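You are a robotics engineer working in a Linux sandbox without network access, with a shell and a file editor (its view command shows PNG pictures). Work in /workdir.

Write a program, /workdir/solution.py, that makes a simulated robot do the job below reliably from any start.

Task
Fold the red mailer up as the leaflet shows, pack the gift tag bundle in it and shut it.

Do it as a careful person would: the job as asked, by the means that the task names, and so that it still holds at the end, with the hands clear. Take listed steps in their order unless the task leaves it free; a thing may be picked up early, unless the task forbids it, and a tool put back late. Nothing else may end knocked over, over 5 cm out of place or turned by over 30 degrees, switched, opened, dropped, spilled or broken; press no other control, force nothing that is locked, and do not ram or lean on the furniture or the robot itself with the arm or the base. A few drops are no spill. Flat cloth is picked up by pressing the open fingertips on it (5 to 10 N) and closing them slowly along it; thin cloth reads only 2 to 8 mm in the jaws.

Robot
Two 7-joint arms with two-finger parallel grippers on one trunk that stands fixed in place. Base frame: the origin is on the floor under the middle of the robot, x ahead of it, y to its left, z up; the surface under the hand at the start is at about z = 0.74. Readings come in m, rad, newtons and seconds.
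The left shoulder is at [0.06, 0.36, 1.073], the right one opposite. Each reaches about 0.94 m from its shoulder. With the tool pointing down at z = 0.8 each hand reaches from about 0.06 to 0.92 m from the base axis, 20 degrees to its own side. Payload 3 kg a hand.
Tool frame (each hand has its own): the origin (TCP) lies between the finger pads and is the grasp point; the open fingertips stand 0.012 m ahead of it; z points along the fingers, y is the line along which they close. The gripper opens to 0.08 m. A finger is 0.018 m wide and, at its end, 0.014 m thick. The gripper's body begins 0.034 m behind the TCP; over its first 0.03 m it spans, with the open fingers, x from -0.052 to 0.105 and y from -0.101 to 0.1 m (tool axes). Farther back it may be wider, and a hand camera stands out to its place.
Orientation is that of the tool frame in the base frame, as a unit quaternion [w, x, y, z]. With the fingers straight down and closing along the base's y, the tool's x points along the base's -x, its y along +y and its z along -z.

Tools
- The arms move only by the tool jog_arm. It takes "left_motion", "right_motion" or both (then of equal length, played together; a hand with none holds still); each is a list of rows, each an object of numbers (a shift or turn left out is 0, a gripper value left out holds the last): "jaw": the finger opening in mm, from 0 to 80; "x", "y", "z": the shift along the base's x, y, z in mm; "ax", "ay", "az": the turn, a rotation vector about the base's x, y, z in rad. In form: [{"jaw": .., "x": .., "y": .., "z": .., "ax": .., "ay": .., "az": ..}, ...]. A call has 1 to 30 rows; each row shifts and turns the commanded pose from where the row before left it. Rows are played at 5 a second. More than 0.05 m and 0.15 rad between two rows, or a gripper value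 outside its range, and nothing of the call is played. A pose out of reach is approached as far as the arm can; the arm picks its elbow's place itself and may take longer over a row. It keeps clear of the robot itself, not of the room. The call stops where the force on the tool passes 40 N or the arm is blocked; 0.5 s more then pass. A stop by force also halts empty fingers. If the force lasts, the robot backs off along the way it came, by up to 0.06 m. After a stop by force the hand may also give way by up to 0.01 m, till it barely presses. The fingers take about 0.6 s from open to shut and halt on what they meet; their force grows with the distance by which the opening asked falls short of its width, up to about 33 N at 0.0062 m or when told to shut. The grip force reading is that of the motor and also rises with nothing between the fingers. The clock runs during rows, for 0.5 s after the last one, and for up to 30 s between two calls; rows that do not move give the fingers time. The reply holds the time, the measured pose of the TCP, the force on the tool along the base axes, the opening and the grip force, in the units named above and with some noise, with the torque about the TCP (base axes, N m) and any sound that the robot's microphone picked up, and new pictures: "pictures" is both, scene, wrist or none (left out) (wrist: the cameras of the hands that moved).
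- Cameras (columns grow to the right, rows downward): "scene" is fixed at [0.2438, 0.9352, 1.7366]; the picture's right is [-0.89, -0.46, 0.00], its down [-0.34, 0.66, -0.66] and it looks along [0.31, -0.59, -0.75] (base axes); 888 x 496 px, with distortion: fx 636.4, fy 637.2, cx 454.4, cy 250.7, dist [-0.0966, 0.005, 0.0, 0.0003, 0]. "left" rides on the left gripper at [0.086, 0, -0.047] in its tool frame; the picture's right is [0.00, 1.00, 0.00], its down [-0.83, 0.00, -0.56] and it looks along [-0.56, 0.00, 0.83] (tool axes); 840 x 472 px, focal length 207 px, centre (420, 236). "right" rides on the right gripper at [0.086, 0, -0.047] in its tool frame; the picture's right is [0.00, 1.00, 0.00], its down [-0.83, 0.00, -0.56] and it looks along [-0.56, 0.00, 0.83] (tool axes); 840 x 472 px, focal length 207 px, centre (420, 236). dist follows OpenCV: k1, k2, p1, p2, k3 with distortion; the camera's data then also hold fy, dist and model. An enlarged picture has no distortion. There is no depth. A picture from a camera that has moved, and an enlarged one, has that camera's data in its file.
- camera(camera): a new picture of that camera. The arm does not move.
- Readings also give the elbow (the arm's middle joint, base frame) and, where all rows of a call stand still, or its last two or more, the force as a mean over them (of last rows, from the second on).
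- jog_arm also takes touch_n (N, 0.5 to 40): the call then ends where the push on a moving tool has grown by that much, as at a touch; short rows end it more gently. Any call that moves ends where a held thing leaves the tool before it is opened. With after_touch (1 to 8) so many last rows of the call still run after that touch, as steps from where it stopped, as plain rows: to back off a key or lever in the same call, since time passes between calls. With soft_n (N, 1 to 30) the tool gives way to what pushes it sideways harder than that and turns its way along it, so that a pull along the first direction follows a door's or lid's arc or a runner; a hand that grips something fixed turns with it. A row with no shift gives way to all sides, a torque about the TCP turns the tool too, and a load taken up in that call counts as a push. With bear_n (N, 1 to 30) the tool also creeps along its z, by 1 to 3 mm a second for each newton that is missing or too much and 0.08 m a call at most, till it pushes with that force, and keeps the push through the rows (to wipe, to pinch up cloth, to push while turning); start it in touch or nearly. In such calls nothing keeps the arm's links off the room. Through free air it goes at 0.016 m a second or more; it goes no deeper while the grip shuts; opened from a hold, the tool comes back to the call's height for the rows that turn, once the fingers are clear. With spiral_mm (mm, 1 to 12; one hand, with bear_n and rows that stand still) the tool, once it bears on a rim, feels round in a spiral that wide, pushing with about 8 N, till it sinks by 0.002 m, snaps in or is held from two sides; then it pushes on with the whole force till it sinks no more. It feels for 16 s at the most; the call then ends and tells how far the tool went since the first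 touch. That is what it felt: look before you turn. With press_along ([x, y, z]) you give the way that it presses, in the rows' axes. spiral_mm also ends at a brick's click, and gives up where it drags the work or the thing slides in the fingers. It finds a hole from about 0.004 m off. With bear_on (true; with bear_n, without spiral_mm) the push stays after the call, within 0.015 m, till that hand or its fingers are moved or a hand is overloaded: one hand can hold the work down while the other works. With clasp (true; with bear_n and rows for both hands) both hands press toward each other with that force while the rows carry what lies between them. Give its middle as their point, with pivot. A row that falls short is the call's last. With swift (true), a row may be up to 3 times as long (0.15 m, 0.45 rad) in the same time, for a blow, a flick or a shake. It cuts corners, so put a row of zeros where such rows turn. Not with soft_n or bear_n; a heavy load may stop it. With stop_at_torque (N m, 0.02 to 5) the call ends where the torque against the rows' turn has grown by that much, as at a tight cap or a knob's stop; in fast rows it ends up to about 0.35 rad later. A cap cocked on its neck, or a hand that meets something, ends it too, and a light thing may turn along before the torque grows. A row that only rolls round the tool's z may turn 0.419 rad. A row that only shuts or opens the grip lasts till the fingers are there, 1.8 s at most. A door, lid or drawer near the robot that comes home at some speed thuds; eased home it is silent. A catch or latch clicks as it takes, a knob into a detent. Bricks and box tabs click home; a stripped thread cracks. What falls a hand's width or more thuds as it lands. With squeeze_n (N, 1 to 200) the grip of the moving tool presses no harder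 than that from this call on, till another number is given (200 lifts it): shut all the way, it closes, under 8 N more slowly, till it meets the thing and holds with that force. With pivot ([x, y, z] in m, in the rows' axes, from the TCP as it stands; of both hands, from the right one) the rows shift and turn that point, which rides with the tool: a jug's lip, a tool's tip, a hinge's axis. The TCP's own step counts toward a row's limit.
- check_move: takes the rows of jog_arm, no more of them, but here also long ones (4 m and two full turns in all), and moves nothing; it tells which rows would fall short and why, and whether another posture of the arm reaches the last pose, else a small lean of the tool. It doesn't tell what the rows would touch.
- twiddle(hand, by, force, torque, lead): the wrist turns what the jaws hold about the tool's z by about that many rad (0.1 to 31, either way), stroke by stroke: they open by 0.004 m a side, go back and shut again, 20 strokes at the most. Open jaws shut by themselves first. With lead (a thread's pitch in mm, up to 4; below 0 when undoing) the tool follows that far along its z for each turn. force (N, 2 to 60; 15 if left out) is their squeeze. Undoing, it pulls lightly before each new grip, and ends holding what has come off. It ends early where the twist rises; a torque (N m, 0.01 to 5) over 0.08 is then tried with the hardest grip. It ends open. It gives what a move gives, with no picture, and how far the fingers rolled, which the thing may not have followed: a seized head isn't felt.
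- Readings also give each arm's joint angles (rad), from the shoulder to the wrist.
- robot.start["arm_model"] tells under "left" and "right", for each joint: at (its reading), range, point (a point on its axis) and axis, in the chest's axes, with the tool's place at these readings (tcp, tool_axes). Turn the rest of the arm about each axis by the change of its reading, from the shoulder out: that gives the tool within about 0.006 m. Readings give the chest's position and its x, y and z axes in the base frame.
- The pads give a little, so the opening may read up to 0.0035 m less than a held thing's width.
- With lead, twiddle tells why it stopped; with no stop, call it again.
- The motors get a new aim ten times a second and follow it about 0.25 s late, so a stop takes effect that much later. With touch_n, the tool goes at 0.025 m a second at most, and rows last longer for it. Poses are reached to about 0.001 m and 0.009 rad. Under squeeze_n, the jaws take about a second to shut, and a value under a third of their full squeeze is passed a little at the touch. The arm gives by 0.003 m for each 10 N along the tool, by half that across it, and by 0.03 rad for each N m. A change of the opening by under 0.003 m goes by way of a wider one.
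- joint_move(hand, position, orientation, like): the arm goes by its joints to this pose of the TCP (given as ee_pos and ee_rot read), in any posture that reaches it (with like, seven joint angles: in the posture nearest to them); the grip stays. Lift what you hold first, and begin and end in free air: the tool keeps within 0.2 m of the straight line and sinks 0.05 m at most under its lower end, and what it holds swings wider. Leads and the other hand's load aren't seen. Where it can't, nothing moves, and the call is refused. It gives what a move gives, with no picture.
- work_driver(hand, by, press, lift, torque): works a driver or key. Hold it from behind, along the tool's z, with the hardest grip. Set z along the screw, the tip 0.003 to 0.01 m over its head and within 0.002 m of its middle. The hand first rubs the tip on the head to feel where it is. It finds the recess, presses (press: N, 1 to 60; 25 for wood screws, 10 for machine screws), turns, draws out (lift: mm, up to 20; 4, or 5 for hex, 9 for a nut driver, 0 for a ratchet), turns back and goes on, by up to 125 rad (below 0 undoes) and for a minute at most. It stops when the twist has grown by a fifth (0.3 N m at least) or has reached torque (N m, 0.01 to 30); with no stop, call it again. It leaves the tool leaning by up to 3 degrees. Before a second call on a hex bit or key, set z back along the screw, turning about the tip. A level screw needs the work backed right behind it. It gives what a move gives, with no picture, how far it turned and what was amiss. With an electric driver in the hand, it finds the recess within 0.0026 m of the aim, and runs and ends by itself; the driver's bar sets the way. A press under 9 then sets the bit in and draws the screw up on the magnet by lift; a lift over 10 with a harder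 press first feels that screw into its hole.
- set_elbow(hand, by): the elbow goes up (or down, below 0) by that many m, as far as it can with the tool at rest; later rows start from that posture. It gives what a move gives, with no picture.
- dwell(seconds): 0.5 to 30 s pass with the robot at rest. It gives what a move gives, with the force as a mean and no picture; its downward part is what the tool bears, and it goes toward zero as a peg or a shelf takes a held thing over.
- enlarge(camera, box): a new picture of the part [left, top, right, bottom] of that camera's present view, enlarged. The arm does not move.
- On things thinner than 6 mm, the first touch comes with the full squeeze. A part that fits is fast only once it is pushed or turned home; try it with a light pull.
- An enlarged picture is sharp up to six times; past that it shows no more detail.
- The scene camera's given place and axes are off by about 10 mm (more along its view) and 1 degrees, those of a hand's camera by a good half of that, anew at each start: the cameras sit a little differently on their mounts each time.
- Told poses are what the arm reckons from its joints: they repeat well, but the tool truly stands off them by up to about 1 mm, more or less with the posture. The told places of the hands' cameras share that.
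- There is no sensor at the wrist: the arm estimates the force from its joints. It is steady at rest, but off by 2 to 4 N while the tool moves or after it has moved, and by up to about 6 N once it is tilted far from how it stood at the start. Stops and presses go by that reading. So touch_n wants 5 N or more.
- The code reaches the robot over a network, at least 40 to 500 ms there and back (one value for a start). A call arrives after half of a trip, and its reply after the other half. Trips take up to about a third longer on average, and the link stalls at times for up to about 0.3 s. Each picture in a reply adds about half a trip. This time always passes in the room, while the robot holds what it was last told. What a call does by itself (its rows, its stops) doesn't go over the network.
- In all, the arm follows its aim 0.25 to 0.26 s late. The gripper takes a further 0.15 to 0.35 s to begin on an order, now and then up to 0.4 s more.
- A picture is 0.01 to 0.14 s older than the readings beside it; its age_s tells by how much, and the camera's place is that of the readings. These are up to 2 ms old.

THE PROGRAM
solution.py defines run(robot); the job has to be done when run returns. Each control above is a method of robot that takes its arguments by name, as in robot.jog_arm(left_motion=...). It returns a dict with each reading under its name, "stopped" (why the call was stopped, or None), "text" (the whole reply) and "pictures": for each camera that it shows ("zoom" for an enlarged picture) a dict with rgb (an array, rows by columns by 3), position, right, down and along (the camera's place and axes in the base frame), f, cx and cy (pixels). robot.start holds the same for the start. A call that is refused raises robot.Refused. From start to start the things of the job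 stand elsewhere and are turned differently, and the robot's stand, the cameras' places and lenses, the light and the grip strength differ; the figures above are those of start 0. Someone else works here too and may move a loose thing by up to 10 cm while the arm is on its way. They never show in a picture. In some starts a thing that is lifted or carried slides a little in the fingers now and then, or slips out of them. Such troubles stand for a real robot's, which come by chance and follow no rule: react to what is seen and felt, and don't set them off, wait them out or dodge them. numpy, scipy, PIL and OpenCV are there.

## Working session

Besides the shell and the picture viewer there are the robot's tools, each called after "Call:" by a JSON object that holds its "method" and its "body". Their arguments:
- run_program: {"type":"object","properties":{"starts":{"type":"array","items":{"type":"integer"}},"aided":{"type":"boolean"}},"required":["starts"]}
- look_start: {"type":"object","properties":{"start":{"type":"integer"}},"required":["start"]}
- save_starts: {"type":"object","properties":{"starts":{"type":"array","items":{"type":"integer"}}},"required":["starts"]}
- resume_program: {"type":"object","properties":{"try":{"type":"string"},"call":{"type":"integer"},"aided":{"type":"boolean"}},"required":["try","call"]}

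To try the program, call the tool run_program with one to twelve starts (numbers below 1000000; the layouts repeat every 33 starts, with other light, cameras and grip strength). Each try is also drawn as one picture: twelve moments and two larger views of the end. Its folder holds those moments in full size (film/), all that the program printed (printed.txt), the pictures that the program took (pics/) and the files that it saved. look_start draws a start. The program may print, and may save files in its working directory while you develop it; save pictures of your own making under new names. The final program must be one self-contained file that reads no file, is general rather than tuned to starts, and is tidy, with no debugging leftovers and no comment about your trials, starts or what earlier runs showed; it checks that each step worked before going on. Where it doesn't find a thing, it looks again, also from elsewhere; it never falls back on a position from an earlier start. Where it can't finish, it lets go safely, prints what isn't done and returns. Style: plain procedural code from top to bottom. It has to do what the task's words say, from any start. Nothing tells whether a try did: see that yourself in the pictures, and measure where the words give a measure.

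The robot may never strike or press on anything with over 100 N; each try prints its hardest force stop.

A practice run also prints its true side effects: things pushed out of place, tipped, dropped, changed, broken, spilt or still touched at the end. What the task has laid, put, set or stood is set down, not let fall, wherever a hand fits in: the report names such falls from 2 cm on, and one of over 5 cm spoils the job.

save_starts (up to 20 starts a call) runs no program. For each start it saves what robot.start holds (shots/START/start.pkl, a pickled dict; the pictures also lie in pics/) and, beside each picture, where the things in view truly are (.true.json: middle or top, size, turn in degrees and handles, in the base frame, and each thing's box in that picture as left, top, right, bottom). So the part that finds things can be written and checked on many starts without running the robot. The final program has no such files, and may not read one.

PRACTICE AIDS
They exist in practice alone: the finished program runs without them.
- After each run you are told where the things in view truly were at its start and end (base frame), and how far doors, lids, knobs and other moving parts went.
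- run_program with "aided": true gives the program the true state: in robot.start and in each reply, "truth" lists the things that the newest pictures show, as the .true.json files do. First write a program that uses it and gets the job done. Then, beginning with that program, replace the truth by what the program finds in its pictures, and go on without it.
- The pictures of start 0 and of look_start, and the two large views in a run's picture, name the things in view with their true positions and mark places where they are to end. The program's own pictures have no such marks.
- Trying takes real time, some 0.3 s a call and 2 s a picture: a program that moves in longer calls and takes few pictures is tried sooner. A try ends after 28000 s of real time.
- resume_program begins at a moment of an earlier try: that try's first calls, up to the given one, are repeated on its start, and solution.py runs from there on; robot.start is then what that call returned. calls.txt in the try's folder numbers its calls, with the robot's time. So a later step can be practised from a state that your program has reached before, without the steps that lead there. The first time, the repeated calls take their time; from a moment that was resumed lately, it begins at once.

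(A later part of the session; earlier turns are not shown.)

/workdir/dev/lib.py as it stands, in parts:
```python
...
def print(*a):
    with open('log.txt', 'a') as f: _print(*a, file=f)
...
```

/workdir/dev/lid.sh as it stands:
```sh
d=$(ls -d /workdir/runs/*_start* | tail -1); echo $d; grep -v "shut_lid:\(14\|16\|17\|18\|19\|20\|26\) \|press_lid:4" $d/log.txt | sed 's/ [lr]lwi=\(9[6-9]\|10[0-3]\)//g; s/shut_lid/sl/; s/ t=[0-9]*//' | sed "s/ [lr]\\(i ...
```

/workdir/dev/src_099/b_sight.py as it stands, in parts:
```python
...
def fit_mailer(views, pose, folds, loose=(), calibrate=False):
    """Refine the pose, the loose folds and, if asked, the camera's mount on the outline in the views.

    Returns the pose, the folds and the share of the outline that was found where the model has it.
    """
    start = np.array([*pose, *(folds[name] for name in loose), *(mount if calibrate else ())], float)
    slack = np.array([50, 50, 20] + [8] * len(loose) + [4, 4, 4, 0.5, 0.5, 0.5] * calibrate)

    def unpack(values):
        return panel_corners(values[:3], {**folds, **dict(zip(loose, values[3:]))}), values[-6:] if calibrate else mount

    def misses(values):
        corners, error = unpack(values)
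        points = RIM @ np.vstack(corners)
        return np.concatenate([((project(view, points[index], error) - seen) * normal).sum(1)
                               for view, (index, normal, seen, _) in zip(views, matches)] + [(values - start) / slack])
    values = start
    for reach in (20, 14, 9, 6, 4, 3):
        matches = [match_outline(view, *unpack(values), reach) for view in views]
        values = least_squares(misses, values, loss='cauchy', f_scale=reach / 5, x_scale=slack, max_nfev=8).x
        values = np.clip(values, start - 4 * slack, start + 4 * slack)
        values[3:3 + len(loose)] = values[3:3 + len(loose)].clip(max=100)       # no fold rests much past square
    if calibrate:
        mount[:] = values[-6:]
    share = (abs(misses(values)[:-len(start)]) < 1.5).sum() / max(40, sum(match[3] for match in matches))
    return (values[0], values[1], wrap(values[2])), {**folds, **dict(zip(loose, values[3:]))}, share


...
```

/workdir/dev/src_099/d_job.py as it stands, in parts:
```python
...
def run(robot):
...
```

```bash
cd /workdir && cat src/c_steps.py
```

```text
# ---------------------------------------------------------------- shifting the mailer

def apart(pose, other):
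    """How far the mailer's rim has to go from one pose to another."""
    return np.hypot(pose[0] - other[0], pose[1] - other[1]) + 2.8 * abs(wrap(pose[2] - other[2]))


def cage(pose, corner, leans, gap, heights=(0, 0)):
    """Waypoints that put the shut fingertips in opposite corners between an ear and a side wall."""
    ways = {}
    for hand, side, lean, height in zip(HANDS, (1, -1), leans, heights):
        sole = np.array([(x, y) for x in (0, 0 if lean else 18) for y in (-13.5, 13.5)]) @ turn('z', pose[2])[:2, :2]
        outward = side * np.array(corner)
        point = outward * (np.array([133.5, 51.5]) + gap - (outward * sole).min(0))
        ways[hand] = way(pose, (*point, height), 180 - pose[2], lean, HEEL, 0)
    return ways


def cage_in_reach(pose, corner, leans):
    tips = [point[0][:2] for point in cage(pose, corner, leans, 6).values()]
    across = (tips[0][1] - tips[1][1]) / np.linalg.norm(tips[0] - tips[1])
    return across > 0.26 and all(315 < np.linalg.norm(tip - SHOULDER[hand]) < REACH + 3.2 * lean and (not lean or tip[0] > 650)
                                 for hand, tip, lean in zip(HANDS, tips, leans))


def plan_stroke(box, goal, edge):
    """The corners, leans and course of the stroke that brings the blank nearest to a goal."""
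    need = wrap(goal[2] - box[2])
    middle = (np.clip(610, edge + 110, edge + 155), goal[1])
    courses = [[box, (*middle, box[2] + twist / 2), (*middle, box[2] + twist), (*goal[:2], box[2] + twist)][:3 + (twist == need)]
               for twist in (need, 0.75 * need, 0.5 * need, 0.25 * need, 0)]
    if abs(need) < 12:
        courses.append([box, (*goal[:2], box[2] + need)])
    strokes = []
    for course, corner, leans in itertools.product(courses, itertools.product((1, -1), repeat=2), ((0, 0), (24, 0), (0, 24))):
        poses = [box] + [pose for start, end in zip(course, course[1:]) for pose in np.linspace(start, end, int(apart(start, end) // 30) + 2)[1:]]
        poses = list(itertools.takewhile(lambda pose: cage_in_reach(pose, corner, leans), poses))
        if len(poses) > 1:
            left = 0.7 * apart(poses[-1], (*middle, goal[2])) + apart(poses[-1], goal) + 5 * abs(wrap(poses[-1][2] - goal[2]))
            strokes.append((left + max(leans) + len(poses), corner, leans, poses))
    if not strokes:
        raise Unfinished('the blank lies out of reach')
    return min(strokes, key=lambda stroke: stroke[0])[1:]


def slide_blank(robot, corner, leans, poses, edge):
    """Slide the flat blank through poses, caged between two fingertips that skim the mat."""
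    box = poses[0]

    def go(pose, gap, *levels, step):
        stations = [cage(pose, corner, leans, gap, level * np.ones(2)) for level in levels]
        move(robot, {hand: [station[hand] for station in stations] for hand in HANDS}, step=step)
        return np.array([(measured(hand)[0] + measured(hand)[1] @ HEEL)[2] - MAT for hand in HANDS])
    start = cage(box, corner, leans, 12)
    travel(robot, start, 150)
    go(box, 12, 30, 6, step=45)
    floor = go(box, 12, -1.5, step=1.2)
    if max(floor) > 1.5:
        raise Blocked
    floor = np.where([start[hand][0][0] < edge + 15 for hand in HANDS], 0.1, floor)
    level = floor + 1.5
    for pose, gap in [(box, gap) for gap in (12, 9, 5)] + [(pose, 1.5) for pose in poses]:
        height = go(pose, gap, level, step=6) - floor
        level = level + 0.7 - height + 0.3 * (height < 0.15)
    go(poses[-1], 6, 6, step=6)


def pinch_front_wall(robot, hand, box, u, az, lean=0):
    height = 37 if lean else 44          # upright fingers stay above a packed bundle

    def at(z, jaw, v=-54):
        return way(box, (u, v, z), az, lean, TCP, jaw)
    travel(robot, {hand: at(0, 50, -75)})
    move(robot, {hand: [at(120, 50, -70), at(90, 50, -62), at(height, 50, -60), at(height, 25), at(height, 12)]}, step=25)
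    move(robot, {hand: [at(height, 0)]})
    if now[hand + '_grip_force'] < 10 or not 0.0007 < now[hand + '_width'] < 0.004:
        raise Blocked


def release_front_wall(robot, hand):
    """Open an upright pinch; a wall that clings to a pad resists a dip, and is stripped off by a deeper one."""
    move(robot, {hand: [shifted(hand, 0, 20)] + [shifted(hand, 0, 30)] * 2 + [shifted(hand, [0, 0, -6])] * 2})
    for _ in range(3):
        if now[hand + '_wrist_force'][2] < 8:
            break
        move(robot, {hand: [shifted(hand, [0, 0, -4], jaw) for jaw in (30, 8, 8, 8, 30, 30, 30)]})


def carry(robot, box, goal, edge):
    """Slide the mailer to a goal by its front wall, turning it where it has room."""
    twist = wrap(goal[2] - box[2])
    room = min(max(edge + 135, goal[0]), 680), min(goal[1], 180)
    course = [box, (*room, box[2] + 0.1 * twist), (*room, box[2] + 0.85 * twist)] if abs(twist) > 20 else [box]
    course.append((*goal[:2], box[2] + twist))
    poses = [pose for start, end in zip(course, course[1:]) for pose in np.linspace(start, end, int(apart(start, end) // 50) + 2)[1:]]
    pinch_front_wall(robot, 'right', box, -33, 0)
    move(robot, {'right': [way(pose, (-33, -54, 45), 0, spot=TCP) for pose in poses] + [way(poses[-1], (-33, -54, 44), 0, spot=TCP)]}, step=20)
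    release_front_wall(robot, 'right')


# ---------------------------------------------------------------- folding

def press(robot, hand, box, point, az, lean, depth):
    """Set the open fingertips on the mailer's floor and push on."""
    def at(z):
        return way(box, (*point, z), az, lean, HEEL, 80)
    travel(robot, {hand: at(0)}, 150)
    move(robot, {hand: [at(40), at(10)]})
    move(robot, {hand: [at(4), at(1), bear_down(hand, depth, at(1))]}, step=3)


def raise_front_wall(robot, box):
    """The wall overhangs the table: hook it from below and bend it well past upright."""
    def at(v, z, lean=18):
        return way(box, (30, v, z), -90, lean, NOSE, 0)

    def on(angle, radius=38):
        return at(-53.5 - radius * np.cos(np.radians(angle)), 0.8 + radius * np.sin(np.radians(angle)), 18 + max(0, angle - 60) / 15)
    press(robot, 'left', box, (-25, 20), 90, 24, 7)
    travel(robot, {'right': at(-118, 0)}, 100)
    move(robot, {'right': [at(-118, -24), at(-106, -24)]}, step=25)
    move(robot, {'right': [at(-101, -24), at(-96, -8), at(-91, 8), at(-86, 19), *map(on, (55, 70, 90, 115, 140))]}, step=6)
    move(robot, {'right': [on(150), on(156)] + [on(162)] * 15}, step=3)
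    move(robot, {'right': [on(140), on(120), on(100, 39), on(80, 41), at(-85, 45), at(-110, 70)]}, step=12)


def raise_back_wall(robot, box):
    """The lid overhangs the table: plough under it, climb down to the wall and bend that.

    The hand that holds the floor has to make room for the last push; it then fences the front wall,
    coming from far out in case the sprung wall has shoved the mailer forward.
    """
    def at(v, z, lean):
        return way(box, (-42, v, z), 90 - 10 * np.clip((v - 100) / 130, 0, 1), lean, NOSE, 0)

    def on(angle, radius, lean, hinge=53.5):
        return at(hinge + radius * np.cos(np.radians(angle)), 0.8 + radius * np.sin(np.radians(angle)), lean)

    def fence(v, z, lean=24):
        return way(box, (0, v, z), -90, lean, HEEL)
    press(robot, 'right', box, (0, -19), -90, 29, 10)
    travel(robot, {'left': at(272, 0, 45)}, 100)
    move(robot, {'left': [at(272, 20, 45), at(272, -8, 45), at(258, -8, 45)]}, step=25)
    move(robot, {'left': [at(250, -8, 45), at(246, 4, 45), at(244, 25, 45)]}, step=4)
    move(robot, {'left': [*(on(angle, 191 - angle / 12, 45) for angle in range(15, 76, 10)), on(90, 184, 47),
                          on(88, 115, 47), at(78, 100, 32), at(88, 46, 32),
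                          on(65, 47, 39), on(80, 47, 38), on(100, 46, 37), on(122, 45, 36), on(143, 44, 33)]}, step=12)
    move(robot, {'right': [shifted('right', [0, 0, 5]), fence(-25, 15, 29), fence(-46, 44, 26), fence(-52, 60),
                           fence(-150, 60), fence(-150, 8), fence(-82, 6)]}, step=12)
    move(robot, {'left': [on(150, 44, 26, 51)] + [on(158, 44, 26, 51)] * 20}, step=3)
    move(robot, {'left': [on(140, 44, 30, 51), on(120, 45, 33, 51), on(100, 45, 36, 51), on(80, 46, 38, 51),
                          at(95, 48, 38), at(140, 60, 38)]}, step=12)
    move(robot, {'right': [fence(-110, 12)]})


def mirrored(box, side, point, az, lean, spot=TIP, jaw=None):
    """Waypoint for the mailer's right side (1) or, mirrored, for its left side (-1)."""
    return way(box, (side * point[0], *point[1:]), az if side > 0 else 180 - az, lean, (spot[0], side * spot[1], spot[2]), jaw)


def hands_for(side):
    """The hand that works on a side of the mailer, and the one that holds."""
    return ('right', 'left') if side > 0 else ('left', 'right')


def fold_ears(robot, box, side):
    """Push the front and the back ear of a side in over the floor, well past square."""
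    hand, holder = hands_for(side)

    def front(u, v):
        return mirrored(box, side, (u, v, 30), 0, 30, (-9, -40, 12), 80)

    def back(u, v, az, lean=25, z=26):
        return mirrored(box, side, (u, v, z), az, lean, (0, 47, 12), 80)
    pinch_front_wall(robot, holder, box, -59 * side, 90 + 90 * side, 33)
    travel(robot, {hand: front(112, -95)})
    move(robot, {hand: [front(112, -95)]})
    move(robot, {hand: [front(112, -62), front(108, -42), front(95, -30), front(80, -22), front(64, -25), front(54, -33), front(50, -41)]}, step=10)
    move(robot, {hand: [front(54, -30), front(66, -20), front(95, -20), front(140, -20),
                        back(165, 30, -40, 22), back(165, 92, -45, 30), back(120, 92, -45, 30)]}, step=30)
    move(robot, {hand: [back(122, 70, -45, 28), back(121, 50, -58), back(112, 30, -76), back(97, 20, -80), back(80, 18, -80, 24),
                        back(63, 24, -78, 22), back(57, 29, -78, 22)]}, step=10)
    move(robot, {hand: [back(63, 22, -78, 22), back(80, 17, -78, 23), back(110, 13, -78, 23), back(150, 0, -60, 23), back(160, 0, -60, 23, 70)]}, step=20)
    let_go(robot, holder)


def rock_mailer(robot, box, side):
    """Tip the mailer over a side crease and back, which leaves that side flap standing off the mat."""
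    holder = hands_for(side)[1]
    grip, crease = aim[holder], place(box, (85.85 * side, 0, 0.8))

    def rocked(angle):
        rot = turn('z', box[2]) @ turn('y', side * angle) @ turn('z', -box[2])
        return crease + rot @ (grip[0] - crease) - [0, 0, angle / 12], rot @ grip[1], None
    move(robot, {holder: [rocked(angle) for angle in (7, 15, 25, 35, 45, 55, 62, 62, 62, 62, 45, 30, 15, 2)]}, step=20)
    move(robot, {holder: [(*grip, 12)] * 5})
    move(robot, {holder: [(*grip, 0)] * 2})


def right_back_wall(robot, box, side):
    """Draw the lid forward: a back wall that leans away lifts its ear into the side wall's fold."""
    hand = hands_for(side)[0]

    def at(v, z):
        return mirrored(box, side, (55, v, z), 0, 40, jaw=80)
    travel(robot, {hand: at(108, 225)})
    move(robot, {hand: [at(108, 172)]})
    move(robot, {hand: [at(-5, 172)] * 4 + [at(65, 172), at(65, 230)]}, step=12)


def roll_side_wall(robot, box, side, curled):
    """Swing the side flap up, then over the ears and down inside; a curled flap needs a tighter arc."""
    hand = hands_for(side)[0]

    def at(u, z, az=0, lean=30, jaw=0):
        return mirrored(box, side, (u, -12, z), az, lean, (0, jaw / 2 + 7, 12), jaw)
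    if curled:
        rise = [at(140, 18), at(118, 24), at(104, 38), at(97, 52, -15, 30, 20), at(92, 64, -25, 30, 46), at(81, 70, -35, 28, 46)]
    else:
        rise = [at(178, 20), at(168, 38), at(154, 56), at(137, 71), at(118, 79, -15, 30, 20), at(97, 80, -25, 30, 46), at(81, 77, -35, 28, 46)]
    travel(robot, {hand: at(260, 18)}, 120)
    move(robot, {hand: [at(225, 18), at(195, 18)]}, step=30)
    move(robot, {hand: rise + [at(66, 70, -55, 22, 46), at(55, 61, -75, 14, 46), *(at(u, z, -90, 5, 46) for u, z in ((50, 54), (48, 42), (48, 34)))]}, step=8)
    for jaw, z in ((35, 32), (35, 24), (32, 17), (27, 12), (20, 13), (13, 14), (0, 15)):
        move(robot, {hand: [mirrored(box, side, (min(83.6, 88 - jaw / 2), -12, z), -90, 0, jaw=jaw)] * 2}, step=4)
    if now[hand + '_width'] < 0.0045:
        raise Blocked


def lock_side_wall(robot, box, side):
    """Press the ridge down with the palm, the wall between the pads, until both tabs click."""
    hand = hands_for(side)[0]

    def astride(z, jaw):
        return mirrored(box, side, (83.6, -12, z), -90, 0, jaw=jaw)
    for depth in (3, 6, 9, 12) + (3, 6, 9, 12, 15, 18) * 2:
        if depth == 3:
            move(robot, {hand: [astride(15, 0)] * 2 + [astride(15, 9)] * 3}, squeeze_n=200)
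        move(robot, {hand: [(*bear_down(hand, depth, astride(8, 9))[:2], 9)] * 2}, step=4, squeeze_n=200)
        if heard.count('click') < 2:
            move(robot, {hand: [shifted(hand, 0, 0)] * 2}, squeeze_n=8)
        if heard.count('click') >= 2:
            break
    move(robot, {hand: [astride(8, 60)] * 4 + [astride(100, 60)]}, squeeze_n=200)


def close_side(robot, box, side, standing, first):
    holder = hands_for(side)[1]
    pinch_front_wall(robot, holder, box, -59 * side, 90 + 90 * side, 33)
    if standing < 15:
        rock_mailer(robot, box, side)
        box = (*place(box, (2 * side, 0, 0))[:2], box[2])
    move(robot, {holder: [bear_down(holder, 3)]}, step=4)
    if first:
        right_back_wall(robot, box, side)
    roll_side_wall(robot, box, side, standing > 35)
    move(robot, {holder: [bear_down(holder, -3)]})
    lock_side_wall(robot, box, side)
    let_go(robot, holder)


def fold_wing(robot, box, side):
    """Swing a lid wing round with one fingertip, then squeeze it flat so that it stays square."""
    hand, holder = hands_for(side)

    def at(u, v, z=102, jaw=80):
        return mirrored(box, side, (u, v, z), 0, 62, (0, jaw / 2, 12), jaw)

    def on(angle):
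        return at(80 + 29 * np.cos(np.radians(angle)), 57 - 29 * np.sin(np.radians(angle)))
    pinch_front_wall(robot, holder, box, -33 * side, 90 + 90 * side)
    travel(robot, {hand: at(165, 88, 170)})
    move(robot, {hand: [at(165, 88), at(110, 88)]}, step=25)
    move(robot, {hand: [on(angle) for angle in range(0, 141, 20)]}, step=7)
    for jaw, v in ((58, 44), (36, 48), (18, 53), (0, 60)):
        move(robot, {hand: [shifted(hand, 0, jaw)] * 3})
        move(robot, {hand: [at(55, v, jaw=jaw)]})
    move(robot, {hand: [at(55, 60, jaw=0)] * 5})
    doubled = 0.003 < now[hand + '_width'] < 0.009
    move(robot, {hand: [at(55, 44, jaw=30)] * 2 + [at(60, 20, jaw=70)] * 2})
    move(robot, {hand: [at(80, 2), at(115, 0), at(165, 0)]}, step=14)
    release_front_wall(robot, holder)
    if not doubled:
        raise Blocked


def shut_lid(robot, box):
    """Lower the lid, bend the tuck flap over the front wall, lift it in behind that and press."""
    def front(v, z, lean=30):
        return way(box, (0, v, z), -90, lean, NOSE, 80)

    def back(v, z, lean, spot=NOSE):
        return way(box, (0, v, z), 90, lean, spot, 80)

    def on(angle):
        return back(53.5 - 37 * np.cos(np.radians(angle)), 51.6 + 37 * np.sin(np.radians(angle)), 26 + angle / 4.5)

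    def hinge(lean, depth):
        return bear_down('left', depth, back(49, 52, lean, (6, 0, 12)))
    travel(robot, {'left': back(110, 0, 47), 'right': front(-135, 0, 40)})
    move(robot, {'left': [back(110, 88, 47), back(90, 88, 47), back(75, 88, 47)],
                 'right': [front(-135, 42, 40), front(-66, 42, 40), front(-52, 42, 40)]}, step=20)
    move(robot, {'left': [on(angle) for angle in (95, 80, 65, 50, 38)]}, step=5)
    move(robot, {'right': [front(-135, 42, 40), front(-135, 80)]})
    move(robot, {'left': [on(angle) for angle in (25, 12, 8)]}, step=4)
    move(robot, {'right': [front(-78, 90), front(-78, 58)]}, step=20)
    move(robot, {'left': [shifted('left', [0, 0, 12]), hinge(38, -12), hinge(38, 0)]}, step=10)
    move(robot, {'left': [hinge(38, 7)]}, step=3)
    move(robot, {'right': [front(-78, 48), front(-76, 38), front(-71, 31), front(-63, 30), front(-58, 40), front(-56, 51), front(-54, 62),
                           front(-51, 72), front(-48, 80), front(-44, 88)]}, step=4)
    move(robot, {'right': [front(-42, 86), front(-42, 86), front(-44, 77), front(-46, 66)]}, step=3)
    move(robot, {'left': [hinge(30, 10), hinge(21, 10)]}, step=3, spin=0.07)
    move(robot, {'right': [front(-48, 61), front(-56, 62), front(-66, 64)]}, step=4)
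    move(robot, {'left': [hinge(21, 0), hinge(24, -10), back(90, 110, 30)], 'right': [front(-66, 70), front(-66, 85), front(-66, 105)]}, step=15)
    press_lid(robot, box)


def press_lid(robot, box):
    def at(z):
        return way(box, (0, -42, z), -90, 20, HEEL, 80)
    travel(robot, {'right': at(0)}, 110)
    move(robot, {'right': [at(90), at(56)]}, step=5)
    move(robot, {'right': [at(50)] + [at(47)] * 10 + [at(60)]}, step=3)


# ---------------------------------------------------------------- the bundle

def draw_bundle_in(robot, bundle):
    """Draw a far bundle toward the shoulder with the fingertips on its top."""
    inward = SHOULDER['right'] - bundle[:2]
    pose = (*bundle[:2], np.degrees(np.arctan2(inward[1], inward[0])))

    def at(along, z):
        return way(pose, (along, 0, z), 0, 33, HEEL, 0)
    travel(robot, {'right': at(5, 0)}, 90)
    move(robot, {'right': [at(5, 32)]}, step=20)
    move(robot, {'right': [at(5, 21), at(6, 18)]}, step=3)
    move(robot, {'right': [at(np.linalg.norm(inward) - REACH + 50, 19)]}, step=6)


def draw_bundle_off(robot, box, u, v):
    """Draw the bundle off the right side wall, inward or outward, with a fingertip on its top; one on edge falls flat."""
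    def at(u, z):
        return way(box, (u, min(v, 3), z), -90, 4, (0, 47, 12), 80)
    start, goal = (max(u + 4, 122), max(u + 50, 205)) if u > 86 else (min(u, 58), 8)
    park(robot, 'right')
    pinch_front_wall(robot, 'left', box, -59, 180, 33)
    travel(robot, {'right': at(start, 0)}, 120)
    move(robot, {'right': [at(start, 80)]}, step=25)
    with contextlib.suppress(Blocked):
        move(robot, {'right': [at(start, 18)]}, step=3, touch_n=6)
    top = aim['right'][0][2] - at(start, 0)[0][2]
    move(robot, {'right': [at(start, top - 3), at(goal, top - 3)]}, step=4)
    let_go(robot, 'left')


def over_bundle(bundle, z, jaw=None):
    return way(bundle, (0, 0, z), 180, 4, jaw=jaw)


def set_bundle_down(robot, floor):
    """Lower the bundle, if it is still in the fingers, until it rests on something."""
    if now['right_width'] > 0.015:
        with contextlib.suppress(Blocked):
            move(robot, {'right': [shifted('right', [0, 0, MAT + floor + 21 - aim['right'][0][2]])]}, step=4, tries=0, touch_n=12)
    move(robot, {'right': [shifted('right', 0, 66)] * 3}, squeeze_n=200)


def check_grip():
    if not 0.044 < now['right_width'] < 0.053:
        raise Blocked


def move_bundle(robot, bundle, edge, route, floor):
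    """Take the bundle across its width, carry it along a route of (pose, height of the fingertips) and set it down."""
    travel(robot, {'right': over_bundle(bundle, 0, 80)}, 120)
    seen = find_bundle(photograph(robot), edge, bundle, 40)
    if seen is None:
        raise Blocked
    seen[2] = bundle[2] + wrap(2 * (seen[2] - bundle[2])) / 2
    move(robot, {'right': [over_bundle(seen, 34)]}, step=25)
    move(robot, {'right': [over_bundle(seen, 9)]}, step=5, touch_n=12)
    move(robot, {'right': [over_bundle(seen, 9, 55)] * 2 + [over_bundle(seen, 9, 0)] * 2}, squeeze_n=20)
    (first, height), last = route[0], route[-1][0]
    try:
        check_grip()
        travel(robot, {'right': over_bundle(first, 0)}, height + 12)
        check_grip()
        move(robot, {'right': [*(over_bundle(*stop) for stop in route[1:]), over_bundle(last, floor + 20)]}, step=20, tries=0)
        check_grip()
    finally:
        set_bundle_down(robot, floor)
    move(robot, {'right': [over_bundle(last, 110)]})
    travel(robot, {'right': over_bundle(first, 0)}, 120)
```

```bash
cd /workdir && cat dev/lib.py | head -60; cat dev/build.py; cat dev/edges.py; python - <<'E'
import cv2,glob,numpy as np
fs=sorted(glob.glob('runs/100_start213/pics/0*_right.png'))[1:7]
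ims=[cv2.resize(cv2.imread(f),(630,354)) for f in fs]
cv2.imwrite('/tmp/m.png',np.vstack([np.hstack(ims[i:i+2]) for i in (0,2,4)]))
E
```

```text
import numpy as np, time, json, pickle
from PIL import Image
from scipy.spatial.transform import Rotation as Rot
np.set_printoptions(precision=2, suppress=True, linewidth=200)
S = {}
_print = print
def print(*a):
    with open('log.txt', 'a') as f: _print(*a, file=f)
def q2R(q): return Rot.from_quat([q[1], q[2], q[3], q[0]]).as_matrix()
def R2q(R):
    q = Rot.from_matrix(R).as_quat(); return [q[3], q[0], q[1], q[2]]
def unit(v):
    v = np.array(v, float); return v / np.linalg.norm(v)
def rot(axis, deg): return Rot.from_rotvec(unit(axis) * np.radians(deg)).as_matrix()
def tool(z, x):
    z = unit(z); x = np.array(x, float); x = unit(x - z * (x @ z))
    return np.column_stack([x, np.cross(z, x), z])
def note(r):
    if 'left_ee_pos' in r: S['r'] = r
    if r.get('truth'):
        tr = r['truth']
        S['truth'] = tr
        for t in (tr['things'] if isinstance(tr, dict) else tr): S.setdefault('th', {})[t['name']] = t
    return r
def init(robot):
    S['robot'] = robot; note(robot.start); S['n'] = 0
    S['cmd'] = {h: meas(h) for h in ('left', 'right')}
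def meas(h):
    r = S['r']; return np.array(r[h + '_ee_pos']) * 1000, q2R(r[h + '_ee_rot'])
def force(h): return np.array(S['r'][h + '_wrist_force'])
def save(pic, name):
    S['n'] += 1
    Image.fromarray(pic['rgb']).save('%02d_%s.png' % (S['n'], name))
def project(pic, P):
    d = np.atleast_2d(P) / 1000 - pic['position']
    x = d @ pic['right'] / (d @ pic['along']); y = d @ pic['down'] / (d @ pic['along'])
    if pic.get('dist') is not None:
        k1, k2, p1, p2, k3 = pic['dist']; r2 = x * x + y * y; g = 1 + k1 * r2 + k2 * r2 * r2
        x, y = x * g + 2 * p1 * x * y + p2 * (r2 + 2 * x * x), y * g + p1 * (r2 + 2 * y * y) + 2 * p2 * x * y
    return np.column_stack([pic['cx'] + pic['f'] * x, pic['cy'] + pic.get('fy', pic['f']) * y])
def rows_for(p0, R0, p1, R1, n, jaw=None):
    d = (p1 - p0) / n; a = Rot.from_matrix(R1 @ R0.T).as_rotvec() / n
    row = dict(x=d[0], y=d[1], z=d[2], ax=a[0], ay=a[1], az=a[2])
    if jaw is not None: row['jaw'] = jaw
    return [{k: float(v) for k, v in row.items()} for _ in range(n)]
def go(left=None, right=None, step=30, turn=0.12, **kw):
    """left/right: lists of (pos mm, R, jaw) waypoints of equal length, base frame."""
    ways = {h: w for h, w in (('left', left), ('right', right)) if w}
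    rows = {h: [] for h in ways}; at = {h: S['cmd'][h] for h in ways}
    for i in range(len(next(iter(ways.values())))):
        n = 1
        for h, w in ways.items():
            n = max(n, np.linalg.norm(w[i][0] - at[h][0]) / step, Rot.from_matrix(w[i][1] @ at[h][1].T).magnitude() / turn)
        n = int(np.ceil(n - 1e-6))
        for h, w in ways.items():
            rows[h] += rows_for(*at[h], np.array(w[i][0], float), w[i][1], n, w[i][2] if len(w[i]) > 2 else None)
            at[h] = (np.array(w[i][0], float), w[i][1])
    N = len(next(iter(rows.values())))
    for k in range(0, N, 30):
        r = note(S['robot'].jog_arm(**{h + '_motion': rows[h][k:k + 30] for h in ways}, **kw))
"""build.py [final] [from=RUN:CALL] [stop=step] [block=1] [x=file]"""
import sys, glob, runpy, os
os.chdir('/workdir'); a = dict(x.split('=') if '=' in x else (x, 1) for x in sys.argv[1:])
s = ''.join(open(f).read() for f in sorted(glob.glob('src/*.py')))
if 'final' not in a:
    st, call = None, 0
    if 'from' in a:
        r, call = a['from'].split(':'); st = open('runs/%s/state_%s.pkl' % (r, call), 'rb').read()
    s += open('dev/aid.py').read() + 'STATE = %r\nFROM = %s\nSTOP_AFTER = %r\nSTOP_ON_BLOCK = %r\n' % (st, call, a.get('stop'), 'block' in a)
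    if 'x' in a: s += open('dev/' + a['x']).read()
open('solution.py', 'w').write(s); assert runpy.run_path('solution.py')['run']
import pickle, numpy as np, cv2
L=pickle.load(open('dev/layouts.pkl','rb')); tiles=[]; out={}
for k in range(33):
    p=pickle.load(open('shots/%d/start.pkl'%k,'rb'))['pictures']['scene']
    X,Y=np.meshgrid(np.arange(200,900,2.),np.arange(-500,600,2.),indexing='ij')
    P=np.stack([X,Y,np.full_like(X,740)],-1)-np.array(p['position'])*1000
    l=P@np.column_stack([p['right'],p['down'],p['along']]); xy=l[...,:2]/l[...,2:]; r2=(xy**2).sum(-1,keepdims=True)
    d=p.get('dist',[0,0]); xy=xy*(1+d[0]*r2+d[1]*r2*r2); px=(xy*p['f']+[p['cx'],p['cy']]).astype(np.float32)
    im=cv2.remap(p['rgb'],px[...,0],px[...,1],cv2.INTER_LINEAR)
    g=np.log(im.astype(float).sum(-1)+10); rise=np.median((np.roll(g,-2,0)-np.roll(g,2,0))[:,:],1); rise[:20]=0; rise[220:]=0
    e=200+2*rise.argmax(); out[k]=e
    print(k,e,round(rise.max(),2),'box-E',round(list(L[k].values())[0][0]-e),end=' | ')
    im=im[:200,100:500].copy()
    for x in (297,347,397,447): cv2.line(im,(0,(x-200)//2),(25,(x-200)//2),(0,255,0),1); cv2.line(im,(190,(x-200)//2),(215,(x-200)//2),(0,255,0),1)
    cv2.putText(im,str(k),(330,25),0,0.8,(255,255,0),2); tiles.append(im)
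sel=[2,4,11,13,14,15,22,25,26,31,9,19]
cv2.imwrite('/tmp/m.png',np.vstack([np.hstack([tiles[k] for k in sel[i:i+3]]) for i in range(0,12,3)])[...,::-1])
```

View /tmp/m.png

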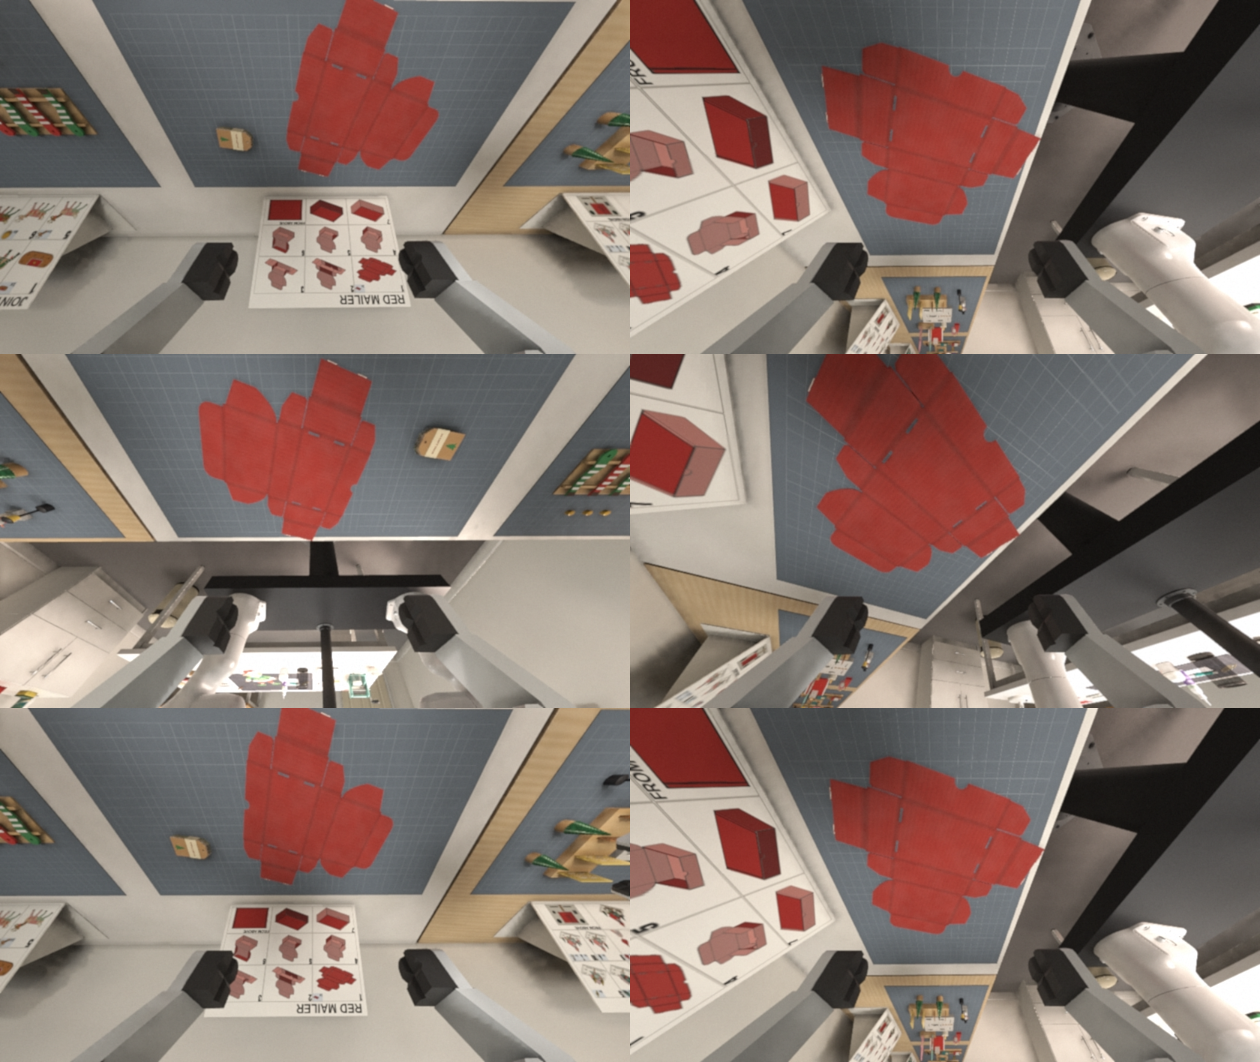

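```bash
cd /workdir && cat runs/100_start213/pics/005_right.json | head -40; cat > dev/survey_replay.py <<'E'
import sys, glob, json, runpy, numpy as np, cv2
from PIL import Image
np.set_printoptions(precision=2, suppress=True, linewidth=200)
src=''.join(open(f).read() for f in sorted(glob.glob('/workdir/src/*.py')))
G={}; exec(src,G)
def load(f):
    j=json.load(open(f[:-4]+'.json')); j['rgb']=np.array(Image.open(f).convert('RGB')); return j
if __name__=='__main__':
    fs=sorted(glob.glob('/workdir/runs/%s/pics/0*_right.png'%sys.argv[1]))[1:13]
    for k,target in enumerate(((660, 0), (700, 150), (600, -100))):
        views=[G['make_view'](load(f)) for f in fs[4*k:4*k+4]]
        pose=G['search_mailer'](views[0],{},np.array(target),range(-180,180,6))
        G['mount'][:]=0
        p,_,share=G['fit_mailer'](views,pose,{},calibrate=True)
        print(pose,np.array(p),share,G['mount'],G['find_table_edge'](views[2]),[v['f'] for v in views])
E
python dev/survey_replay.py 100_start213
```

```text
{"position": [0.5015, 0.0002, 1.1603], "right": [0.0001, 1.0, -0.0016], "down": [0.8274, 0.0008, 0.5616], "along": [0.5616, -0.0013, -0.8274], "f": 206.8, "cx": 420.0, "cy": 236.0, "age_s": 0.036}(np.float64(582.0), np.float64(54.0), -18) [595.41  51.23 -16.91] 0.615681233933162 [-2.43  3.18 16.   -0.14  0.55  0.19] 397.1800993334222 [206.8, 206.8, 206.8, 206.8]
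(np.float64(590.0), np.float64(50.0), -18) [595.12  50.94 -16.88] 0.5943877551020408 [-2.45  2.32 16.   -0.23  0.59  0.16] 396.2834493217016 [206.8, 206.8, 206.8, 206.8]
(np.float64(590.0), np.float64(54.0), -18) [595.74  51.15 -16.96] 0.628032345013477 [-2.96  3.   16.   -0.18  0.54  0.21] 397.65792871026747 [206.8, 206.8, 206.8, 206.8]
```

```bash
cd /workdir && nproc && cat > dev/survey_all.py <<'E'
import sys, glob, json, os, re, numpy as np, cv2
from PIL import Image
from multiprocessing import Pool
cv2.setNumThreads(1)
np.set_printoptions(precision=2, suppress=True, linewidth=200)
src=''.join(open(f).read() for f in sorted(glob.glob('/workdir/src/*.py')))
if 'noclip' in sys.argv: src=src.replace('start - 4 * slack, start + 4 * slack','start - 40 * slack, start + 40 * slack')
G={}; exec(src,G)
def load(f):
    j=json.load(open(f[:-4]+'.json')); j['rgb']=np.array(Image.open(f).convert('RGB')); return j
def one(run):
    fs=sorted(glob.glob(run+'/pics/0*_right.png'))[1:5]
    try:
        views=[G['make_view'](load(f)) for f in fs]
        G['mount'][:]=0
        pose=G['search_mailer'](views[0],{},np.array((660,0)),range(-180,180,6))
        p,_,share=G['fit_mailer'](views,pose,{},calibrate=True)
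        return os.path.basename(run),np.array(p),share,G['mount'].copy(),G['find_table_edge'](views[2])
    except Exception as e: return os.path.basename(run),None,repr(e),None,None
runs=[r for r in sorted(glob.glob('/workdir/runs/*_start*')) if int(r.split('start')[1])>=110 and int(os.path.basename(r)[:3])>=74]
with Pool(os.cpu_count()) as P: R=P.map(one,runs)
R=[r for r in R if r[1] is not None]
M=np.array([r[3] for r in R]); print(len(R),'mean',M.mean(0),'sd',M.std(0),'min',M.min(0),'max',M.max(0))
for r in sorted(R,key=lambda r:-abs(r[3][:3]).max())[:10]: print(r[0],r[1],round(r[2],2),r[3],r[4])
print('lowest share'); 
for r in sorted(R,key=lambda r:r[2])[:8]: print(r[0],r[1],round(r[2],2),r[3],r[4])
E
time OMP_NUM_THREADS=1 python dev/survey_all.py noclip
```

```text
2
102 mean [-0.3  -0.3  -0.43  0.04 -0.01  0.08] sd [3.69 3.66 7.59 0.37 0.44 0.57] min [-10.38  -8.08 -18.22  -1.03  -1.24  -2.22] max [ 8.45  9.15 21.94  1.08  1.01  1.58]
100_start213 [595.44  51.13 -16.74] 1.0 [-2.85  2.73 21.94 -0.23  0.67  0.05] 397.0760215522233
096_start185 [617.53 -87.49 -15.18] 1.0 [ -3.58  -4.27 -18.22  -0.33   0.65  -1.14] 394.37092425931365
099_start195 [ 632.62  128.79 -160.25] 0.99 [ 7.71  7.15 15.88  0.42 -0.15 -0.48] 398.44346742563926
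075_start134 [529.19 228.87  24.93] 1.0 [  1.82   3.73 -14.67   0.3   -0.74   0.57] 395.58502619267335
092_start163 [ 536.87   60.07 -107.59] 1.0 [  0.31   2.93 -14.49   0.06   0.07  -0.09] 396.78862067192057
099_start199 [580.23 160.51 -93.92] 0.99 [ -0.99   3.53 -14.4    0.19   0.08   0.84] 398.0068788586903
092_start154 [588.66  66.91  67.84] 1.0 [ -0.4    0.38 -13.68  -0.08  -0.19  -0.02] 399.7820217916093
096_start179 [534.82 184.97 -87.28] 0.99 [-0.32 -7.64 13.27  0.14 -0.3   0.05] 397.0391083413344
092_start160 [621.54 174.24 -87.5 ] 0.99 [ 0.07 -2.57 12.96 -0.13 -0.46  0.36] 448.0079245529873
100_start209 [524.3  -89.27 -20.34] 1.0 [-5.79  3.64 12.94  0.08 -0.1  -0.05] 399.2809967772348
lowest share
093_start173 [ 619.56  -22.67 -124.01] 0.94 [  1.6   -1.14 -11.87  -0.    -0.05   0.24] 494.6733411188941
100_start206 [ 619.92  -22.99 -124.45] 0.94 [-0.04  2.2   1.19  0.14 -0.06 -0.12] 497.136014993947
075_start140 [ 619.17  -22.01 -124.51] 0.95 [ 1.75  9.15  0.25  0.28  0.08 -0.12] 497.3516213006637
098_start169 [ 605.27  182.51 -116.03] 0.95 [ 0.73 -5.8   0.91  0.05  0.05 -0.34] 399.5372050581122
093_start169 [ 606.04  182.38 -116.4 ] 0.95 [ 0.71 -6.36  0.5  -0.   -0.1  -0.07] 398.62446181898156
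099_start202 [ 604.44  181.72 -116.82] 0.96 [ 3.73  1.39  5.46  0.76 -0.76  0.63] 394.1313159329234
100_start203 [660.01 120.9  -70.23] 0.97 [ 3.11 -1.83  2.76  0.25 -0.23 -0.02] 447.1847321079787
093_start170 [660.53 119.84 -69.79] 0.97 [ 0.5   3.13 -5.15  0.2   0.77 -0.17] 447.54552556833085
real	0m15.267s
user	0m28.039s
sys	0m1.584s
```

```bash
cd /workdir && sed -i 's/\[4, 4, 4, 0.5, 0.5, 0.5\] \* calibrate/[8, 8, 16, 1, 1, 1] * calibrate/' src/b_sight.py && grep -n "calibrate)" src/b_sight.py && OMP_NUM_THREADS=1 python dev/survey_all.py | head -14 && cat > dev/survey_stress.py <<'E'
import sys, glob, json, os, re, numpy as np, cv2
from PIL import Image
from multiprocessing import Pool
from scipy.spatial.transform import Rotation
cv2.setNumThreads(1)
np.set_printoptions(precision=2, suppress=True, linewidth=200)
G={}; exec(''.join(open(f).read() for f in sorted(glob.glob('/workdir/src/*.py'))),G)
def load(f):
    j=json.load(open(f[:-4]+'.json')); j['rgb']=np.array(Image.open(f).convert('RGB')); return j
def survey(views):
    G['mount'][:]=0
    pose=G['search_mailer'](views[0],{},np.array((660,0)),range(-180,180,6))
    p,_,share=G['fit_mailer'](views,pose,{},calibrate=True)
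    return np.array(p),share,G['mount'].copy(),G['find_table_edge'](views[2])
def one(run):
    rng=np.random.default_rng(int(run.split('start')[1]))
    views=[G['make_view'](load(f)) for f in sorted(glob.glob(run+'/pics/0*_right.png'))[1:5]]
    p0,s0,m0,e0=survey(views); out=[]
    for k in range(3):
        want=rng.normal(size=6)*np.array([3.7,3.7,7.6,.5,.5,.5])*2
        d=m0-want
        vs=[dict(v,origin=G['eye'](v,d)[0],axes=G['eye'](v,d)[1]) for v in views]
        p,s,m,e=survey(vs)
        out.append((os.path.basename(run),want,s,p-p0,(e or 0)-e0))
    return out
runs=[r for r in sorted(glob.glob('/workdir/runs/*_start*')) if int(r.split('start')[1])>=110 and int(os.path.basename(r)[:3])>=74]
with Pool(2) as P: R=sum(P.map(one,runs),[])
bad=[r for r in R if r[2]<0.85 or abs(r[3]).max()>1.5 or abs(r[4])>3]
print(len(R),'bad',len(bad),'largest errors tried',abs(np.array([r[1] for r in R])).max(0))
for r in bad: print(*r)
E
OMP_NUM_THREADS=1 python dev/survey_stress.py
```

```text
156:    slack = np.array([50, 50, 20] + [8] * len(loose) + [8, 8, 16, 1, 1, 1] * calibrate)
102 mean [-0.29 -0.3  -0.44  0.04 -0.01  0.09] sd [3.8  3.67 7.59 0.37 0.48 0.62] min [-10.55  -8.02 -18.23  -1.03  -1.22  -2.3 ] max [ 8.34  9.19 21.95  1.08  1.09  1.57]
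100_start213 [595.44  51.13 -16.74] 1.0 [-2.87  2.74 21.95 -0.23  0.67  0.06] 397.09792732181097
096_start185 [617.55 -87.5  -15.15] 1.0 [ -3.7   -4.29 -18.23  -0.33   0.67  -1.15] 394.3577598247205
099_start195 [ 632.62  128.79 -160.24] 0.99 [ 7.73  7.16 15.88  0.42 -0.16 -0.48] 398.45832460710574
075_start134 [529.2  228.88  24.92] 1.0 [  1.84   3.79 -14.66   0.31  -0.74   0.58] 395.5752437577808
092_start163 [ 536.87   60.07 -107.59] 1.0 [  0.3    2.94 -14.49   0.07   0.07  -0.1 ] 396.78735019480797
099_start199 [580.24 160.52 -93.93] 0.99 [ -1.01   3.58 -14.39   0.2    0.08   0.85] 398.0138996089102
092_start154 [588.67  66.91  67.83] 1.0 [ -0.38   0.38 -13.68  -0.08  -0.2   -0.02] 399.7513308626991
096_start179 [534.83 184.97 -87.29] 0.99 [-0.32 -7.63 13.27  0.15 -0.3   0.05] 397.0212946329689
100_start209 [524.29 -89.26 -20.35] 1.0 [-5.75  3.68 12.95  0.09 -0.1  -0.05] 399.28362620660755
092_start160 [621.57 174.22 -87.52] 0.99 [ 0.08 -2.6  12.95 -0.13 -0.47  0.37] 448.01907817922404
lowest share
093_start173 [ 619.55  -22.67 -124.17] 0.94 [  1.96  -1.21 -11.89  -0.01  -0.14   0.36] 495.4174024183803
100_start206 [ 619.92  -22.98 -124.39] 0.94 [-0.18  2.25  1.2   0.14 -0.02 -0.18] 496.9680870147712multiprocessing.pool.RemoteTraceback: 
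"""
Traceback (most recent call last):
  File "/workdir/dev/survey_stress.py", line 18, in one
    p0,s0,m0,e0=survey(views); out=[]
                ~~~~~~^^^^^^^
  File "/workdir/dev/survey_stress.py", line 12, in survey
    pose=G['search_mailer'](views[0],{},np.array((660,0)),range(-180,180,6))
                            ~~~~~^^^
IndexError: list index out of range
"""

The above exception was the direct cause of the following exception:

Traceback (most recent call last):
  File "/workdir/dev/survey_stress.py", line 27, in <module>
    with Pool(2) as P: R=sum(P.map(one,runs),[])
                             ~~~~~^^^^^^^^^^
IndexError: list index out of range
```

```bash
cd /workdir && cat dev/aid.py; cat dev/lg.sh
```

```text
# ---------------------------------------------------------------- development aids
import builtins, sys, pickle, traceback
np.set_printoptions(precision=1, suppress=True, linewidth=200)
DEV = {'box': (600, 0, -90), 'th': {}, 'calls': 0, 'last': ''}
def log(*a):
    with open('log.txt', 'a') as f: builtins.print(*a, file=f)
def f1(v): return '[' + ' '.join('%.1f' % x for x in v) + ']'
def f0(v): return '[' + ' '.join('%.0f' % x for x in v) + ']'
def short(n): return ''.join(w[0] if w not in ('wing', 'wall') else w[:2] for w in n.split()[2:])
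def truth(): return now.get('truth') or []
def angles(): return ' '.join(sorted('%s=%.0f' % (short(t['name']), t['now']) for t in truth() if 'now' in t and 'mailer' in t['name'] and abs(t['now']) > 0.9))
def say(tag):
    box = DEV['box']; B = turn('z', box[2]); c = place(box, (0, 0, 0))
    m = [t for t in truth() if t['name'] == 'red mailer']
    mm = (f0(B.T @ (np.array(m[0]['centre']) * 1000 - c)) + ' y%.0f t%.0f' % (wrap(m[0]['yaw'] - box[2]), m[0]['tilt'])) if m else ''
    hs = ''
    for h in HANDS:
        p, R = measured(h); q = B.T @ (p + R @ np.array(TIP, float) - c)
        if q[2] < 200: hs += ' %s%s f%s' % (h[0].upper(), f1(q), f0(B.T @ np.array(now[h + '_wrist_force']))) + (' w%.1f' % (1000 * now[h + '_width']) if now[h + '_grip_force'] > 4 else '')
    log('%s #%d t=%.0f%s | %s %s' % (tag, DEV['calls'], now['t'], hs, angles(), mm))
class Counted:
    def __init__(s, robot): s._r = robot
    def __getattr__(s, n):
        f = getattr(s._r, n)
        if n not in ('jog_arm', 'camera', 'enlarge', 'dwell', 'check_move', 'joint_move', 'set_elbow'): return f
        def g(**k):
            DEV['calls'] += 1; r = f(**k); now.update(r)
            fr = sys._getframe(1)
            while fr.f_code.co_name in ('move', 'photograph', 'go'): fr = fr.f_back
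            name = fr.f_code.co_name
            if n == 'jog_arm' and (r['stopped'] or name not in ('travel', 'let_go')): say('  %s:%d' % (name, fr.f_lineno - fr.f_code.co_firstlineno))
            with open('joints.txt', 'a') as fj: builtins.print(DEV['calls'], n, name, *(np.round(now[h + '_joint angles'], 2).tolist() for h in HANDS), file=fj)
            if r['stopped']: log('* STOPPED', r['stopped'][:90], *('[' + ' '.join('%.2f' % x for x in now[h + '_joint angles']) + ']' for h in HANDS))
            for l in sorted(set(r['text'].split('\n'))):
                if l.startswith('heard') or 'short' in l: log('*  >', l[:200])
            return r
        return g
_observe, _attempt, _survey, _find, _fit, _run = observe, attempt, survey, find_bundle, fit_mailer, run
def fit_mailer(views, *a, **k):
    r = _fit(views, *a, **k); DEV['share'][r[0]] = r[2]; DEV['seen'] = truth(); return r
DEV['share'] = {}
def report(mailer, tag):
    DEV['box'] = p = mailer['pose']; m = [t for t in DEV['seen'] if t['name'] == 'red mailer']
    err = f1([*(turn('z', p[2]).T @ (np.array(m[0]['centre']) * 1000 - place(p, (0, 0, 0))))[:2], wrap(m[0]['yaw'] - p[2])]) if m else ''
    fo = ' '.join('%s=%.0f' % (n if isinstance(n, str) else ''.join(w[0] for w in n[0].split()) + '+-'[n[1] < 0], a) for n, a in mailer['folds'].items() if n not in mailer['fixed'])
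    log('* %s #%d t=%.0f %s sh%.2f err%s %s | %s' % (tag, DEV['calls'], now['t'], f1(p), DEV['share'].get(p, 0), err, fo, angles()))
    DEV['mailer'] = mailer
    pickle.dump(dict(mailer=mailer, edge=DEV.get('edge'), mount=mount.copy(), bundle=DEV.get('bundle')), open('state_%d.pkl' % DEV['calls'], 'wb'))
def observe(robot, mailer, *o, **k):
    _observe(robot, mailer, *o, **k); report(mailer, 'seen')
def survey(robot):
    mailer, DEV['edge'] = _survey(robot); report(mailer, 'survey edge %.1f mount %s' % (DEV['edge'], f1(mount))); return mailer, DEV['edge']
def find_bundle(*a):
    b = _find(*a); t = [t for t in truth() if t['name'] == 'gift tag bundle']
    if b is not None: DEV['bundle'] = b
    log('* bundle #%d' % DEV['calls'], None if b is None else f1(b), ('true ' + f0([*np.array(t[0]['centre']) * 1000, wrap(2 * t[0]['yaw']) / 2])) if t else ''); return b
def attempt(robot, step, *d):
    ok = _attempt(robot, step, *d)
    if not ok: log('* BLOCKED', step.__name__)
    if step.__name__ == STOP_AFTER or (not ok and STOP_ON_BLOCK): DEV['halt'] = True
    return ok
_until = until
def until(*a):
    for _ in _until(*a):
        if DEV.get('halt'): raise Unfinished('dev halt')
        yield
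def run(robot):
    robot = Counted(robot)
    if not STATE: return _run(robot)
    DEV['calls'] = FROM; note(robot.start); aim.update({h: measured(h) for h in HANDS})
    st = pickle.loads(STATE); mount[:] = st['mount']; mailer, edge = st['mailer'], st['edge']; DEV.update(box=mailer['pose'], edge=edge, bundle=st['bundle'])
    try:
        if ('outer', 1) not in mailer['fixed']: fold_up(robot, mailer, edge)
        if ('wing', 1) not in mailer['fixed']: pack(robot, mailer, edge, st['bundle'])
        shut(robot, mailer, edge); print('done')
    except (Unfinished, Blocked) as e: print('not done', e)
def begin(robot, call, box):
    robot = Counted(robot); DEV.update(calls=call, box=box); note(robot.start); aim.update({h: measured(h) for h in HANDS}); return robot
def true_box():
    m = [t for t in truth() if t['name'] == 'red mailer'][0]; return (m['centre'][0] * 1000, m['centre'][1] * 1000, m['yaw'])
#!/bin/bash
d=$(ls -d /workdir/runs/*|tail -1); cat $d/log.txt|sed -E 's/ [lr](be|fe|iwa|owa|wat)=(8[789]|9[0123])//g'|cut -c1-${1:-200}; tail -3 $d/printed.txt | grep -v "^$" | cut -c1-200
```

```bash
cd /workdir && sed -i "s/and int(os.path.basename(r)\[:3\])>=74\]/and int(os.path.basename(r)[:3])>=74 and os.path.exists(r+'\/pics\/005_right.png')]/" dev/survey_stress.py && OMP_NUM_THREADS=1 python dev/survey_stress.py
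```

```text
81 bad 3 largest errors tried [18.82 20.45 36.61  2.6   2.06  2.31]
080_start151 [-14.69  -8.39 -17.18   1.27  -1.65   1.01] 0.3381014304291287 [32.84 19.26  1.51] -390.4611603018228
080_start151 [ 0.97 -1.49  7.05 -1.68  0.14  1.07] 1.0 [ 0.03 -0.11  0.62] -390.4611603018228
080_start151 [ 8.66 -3.79 10.29  0.79 -0.42  0.33] 1.0 [ 0.03 -0.1   0.54] -390.4611603018228
```

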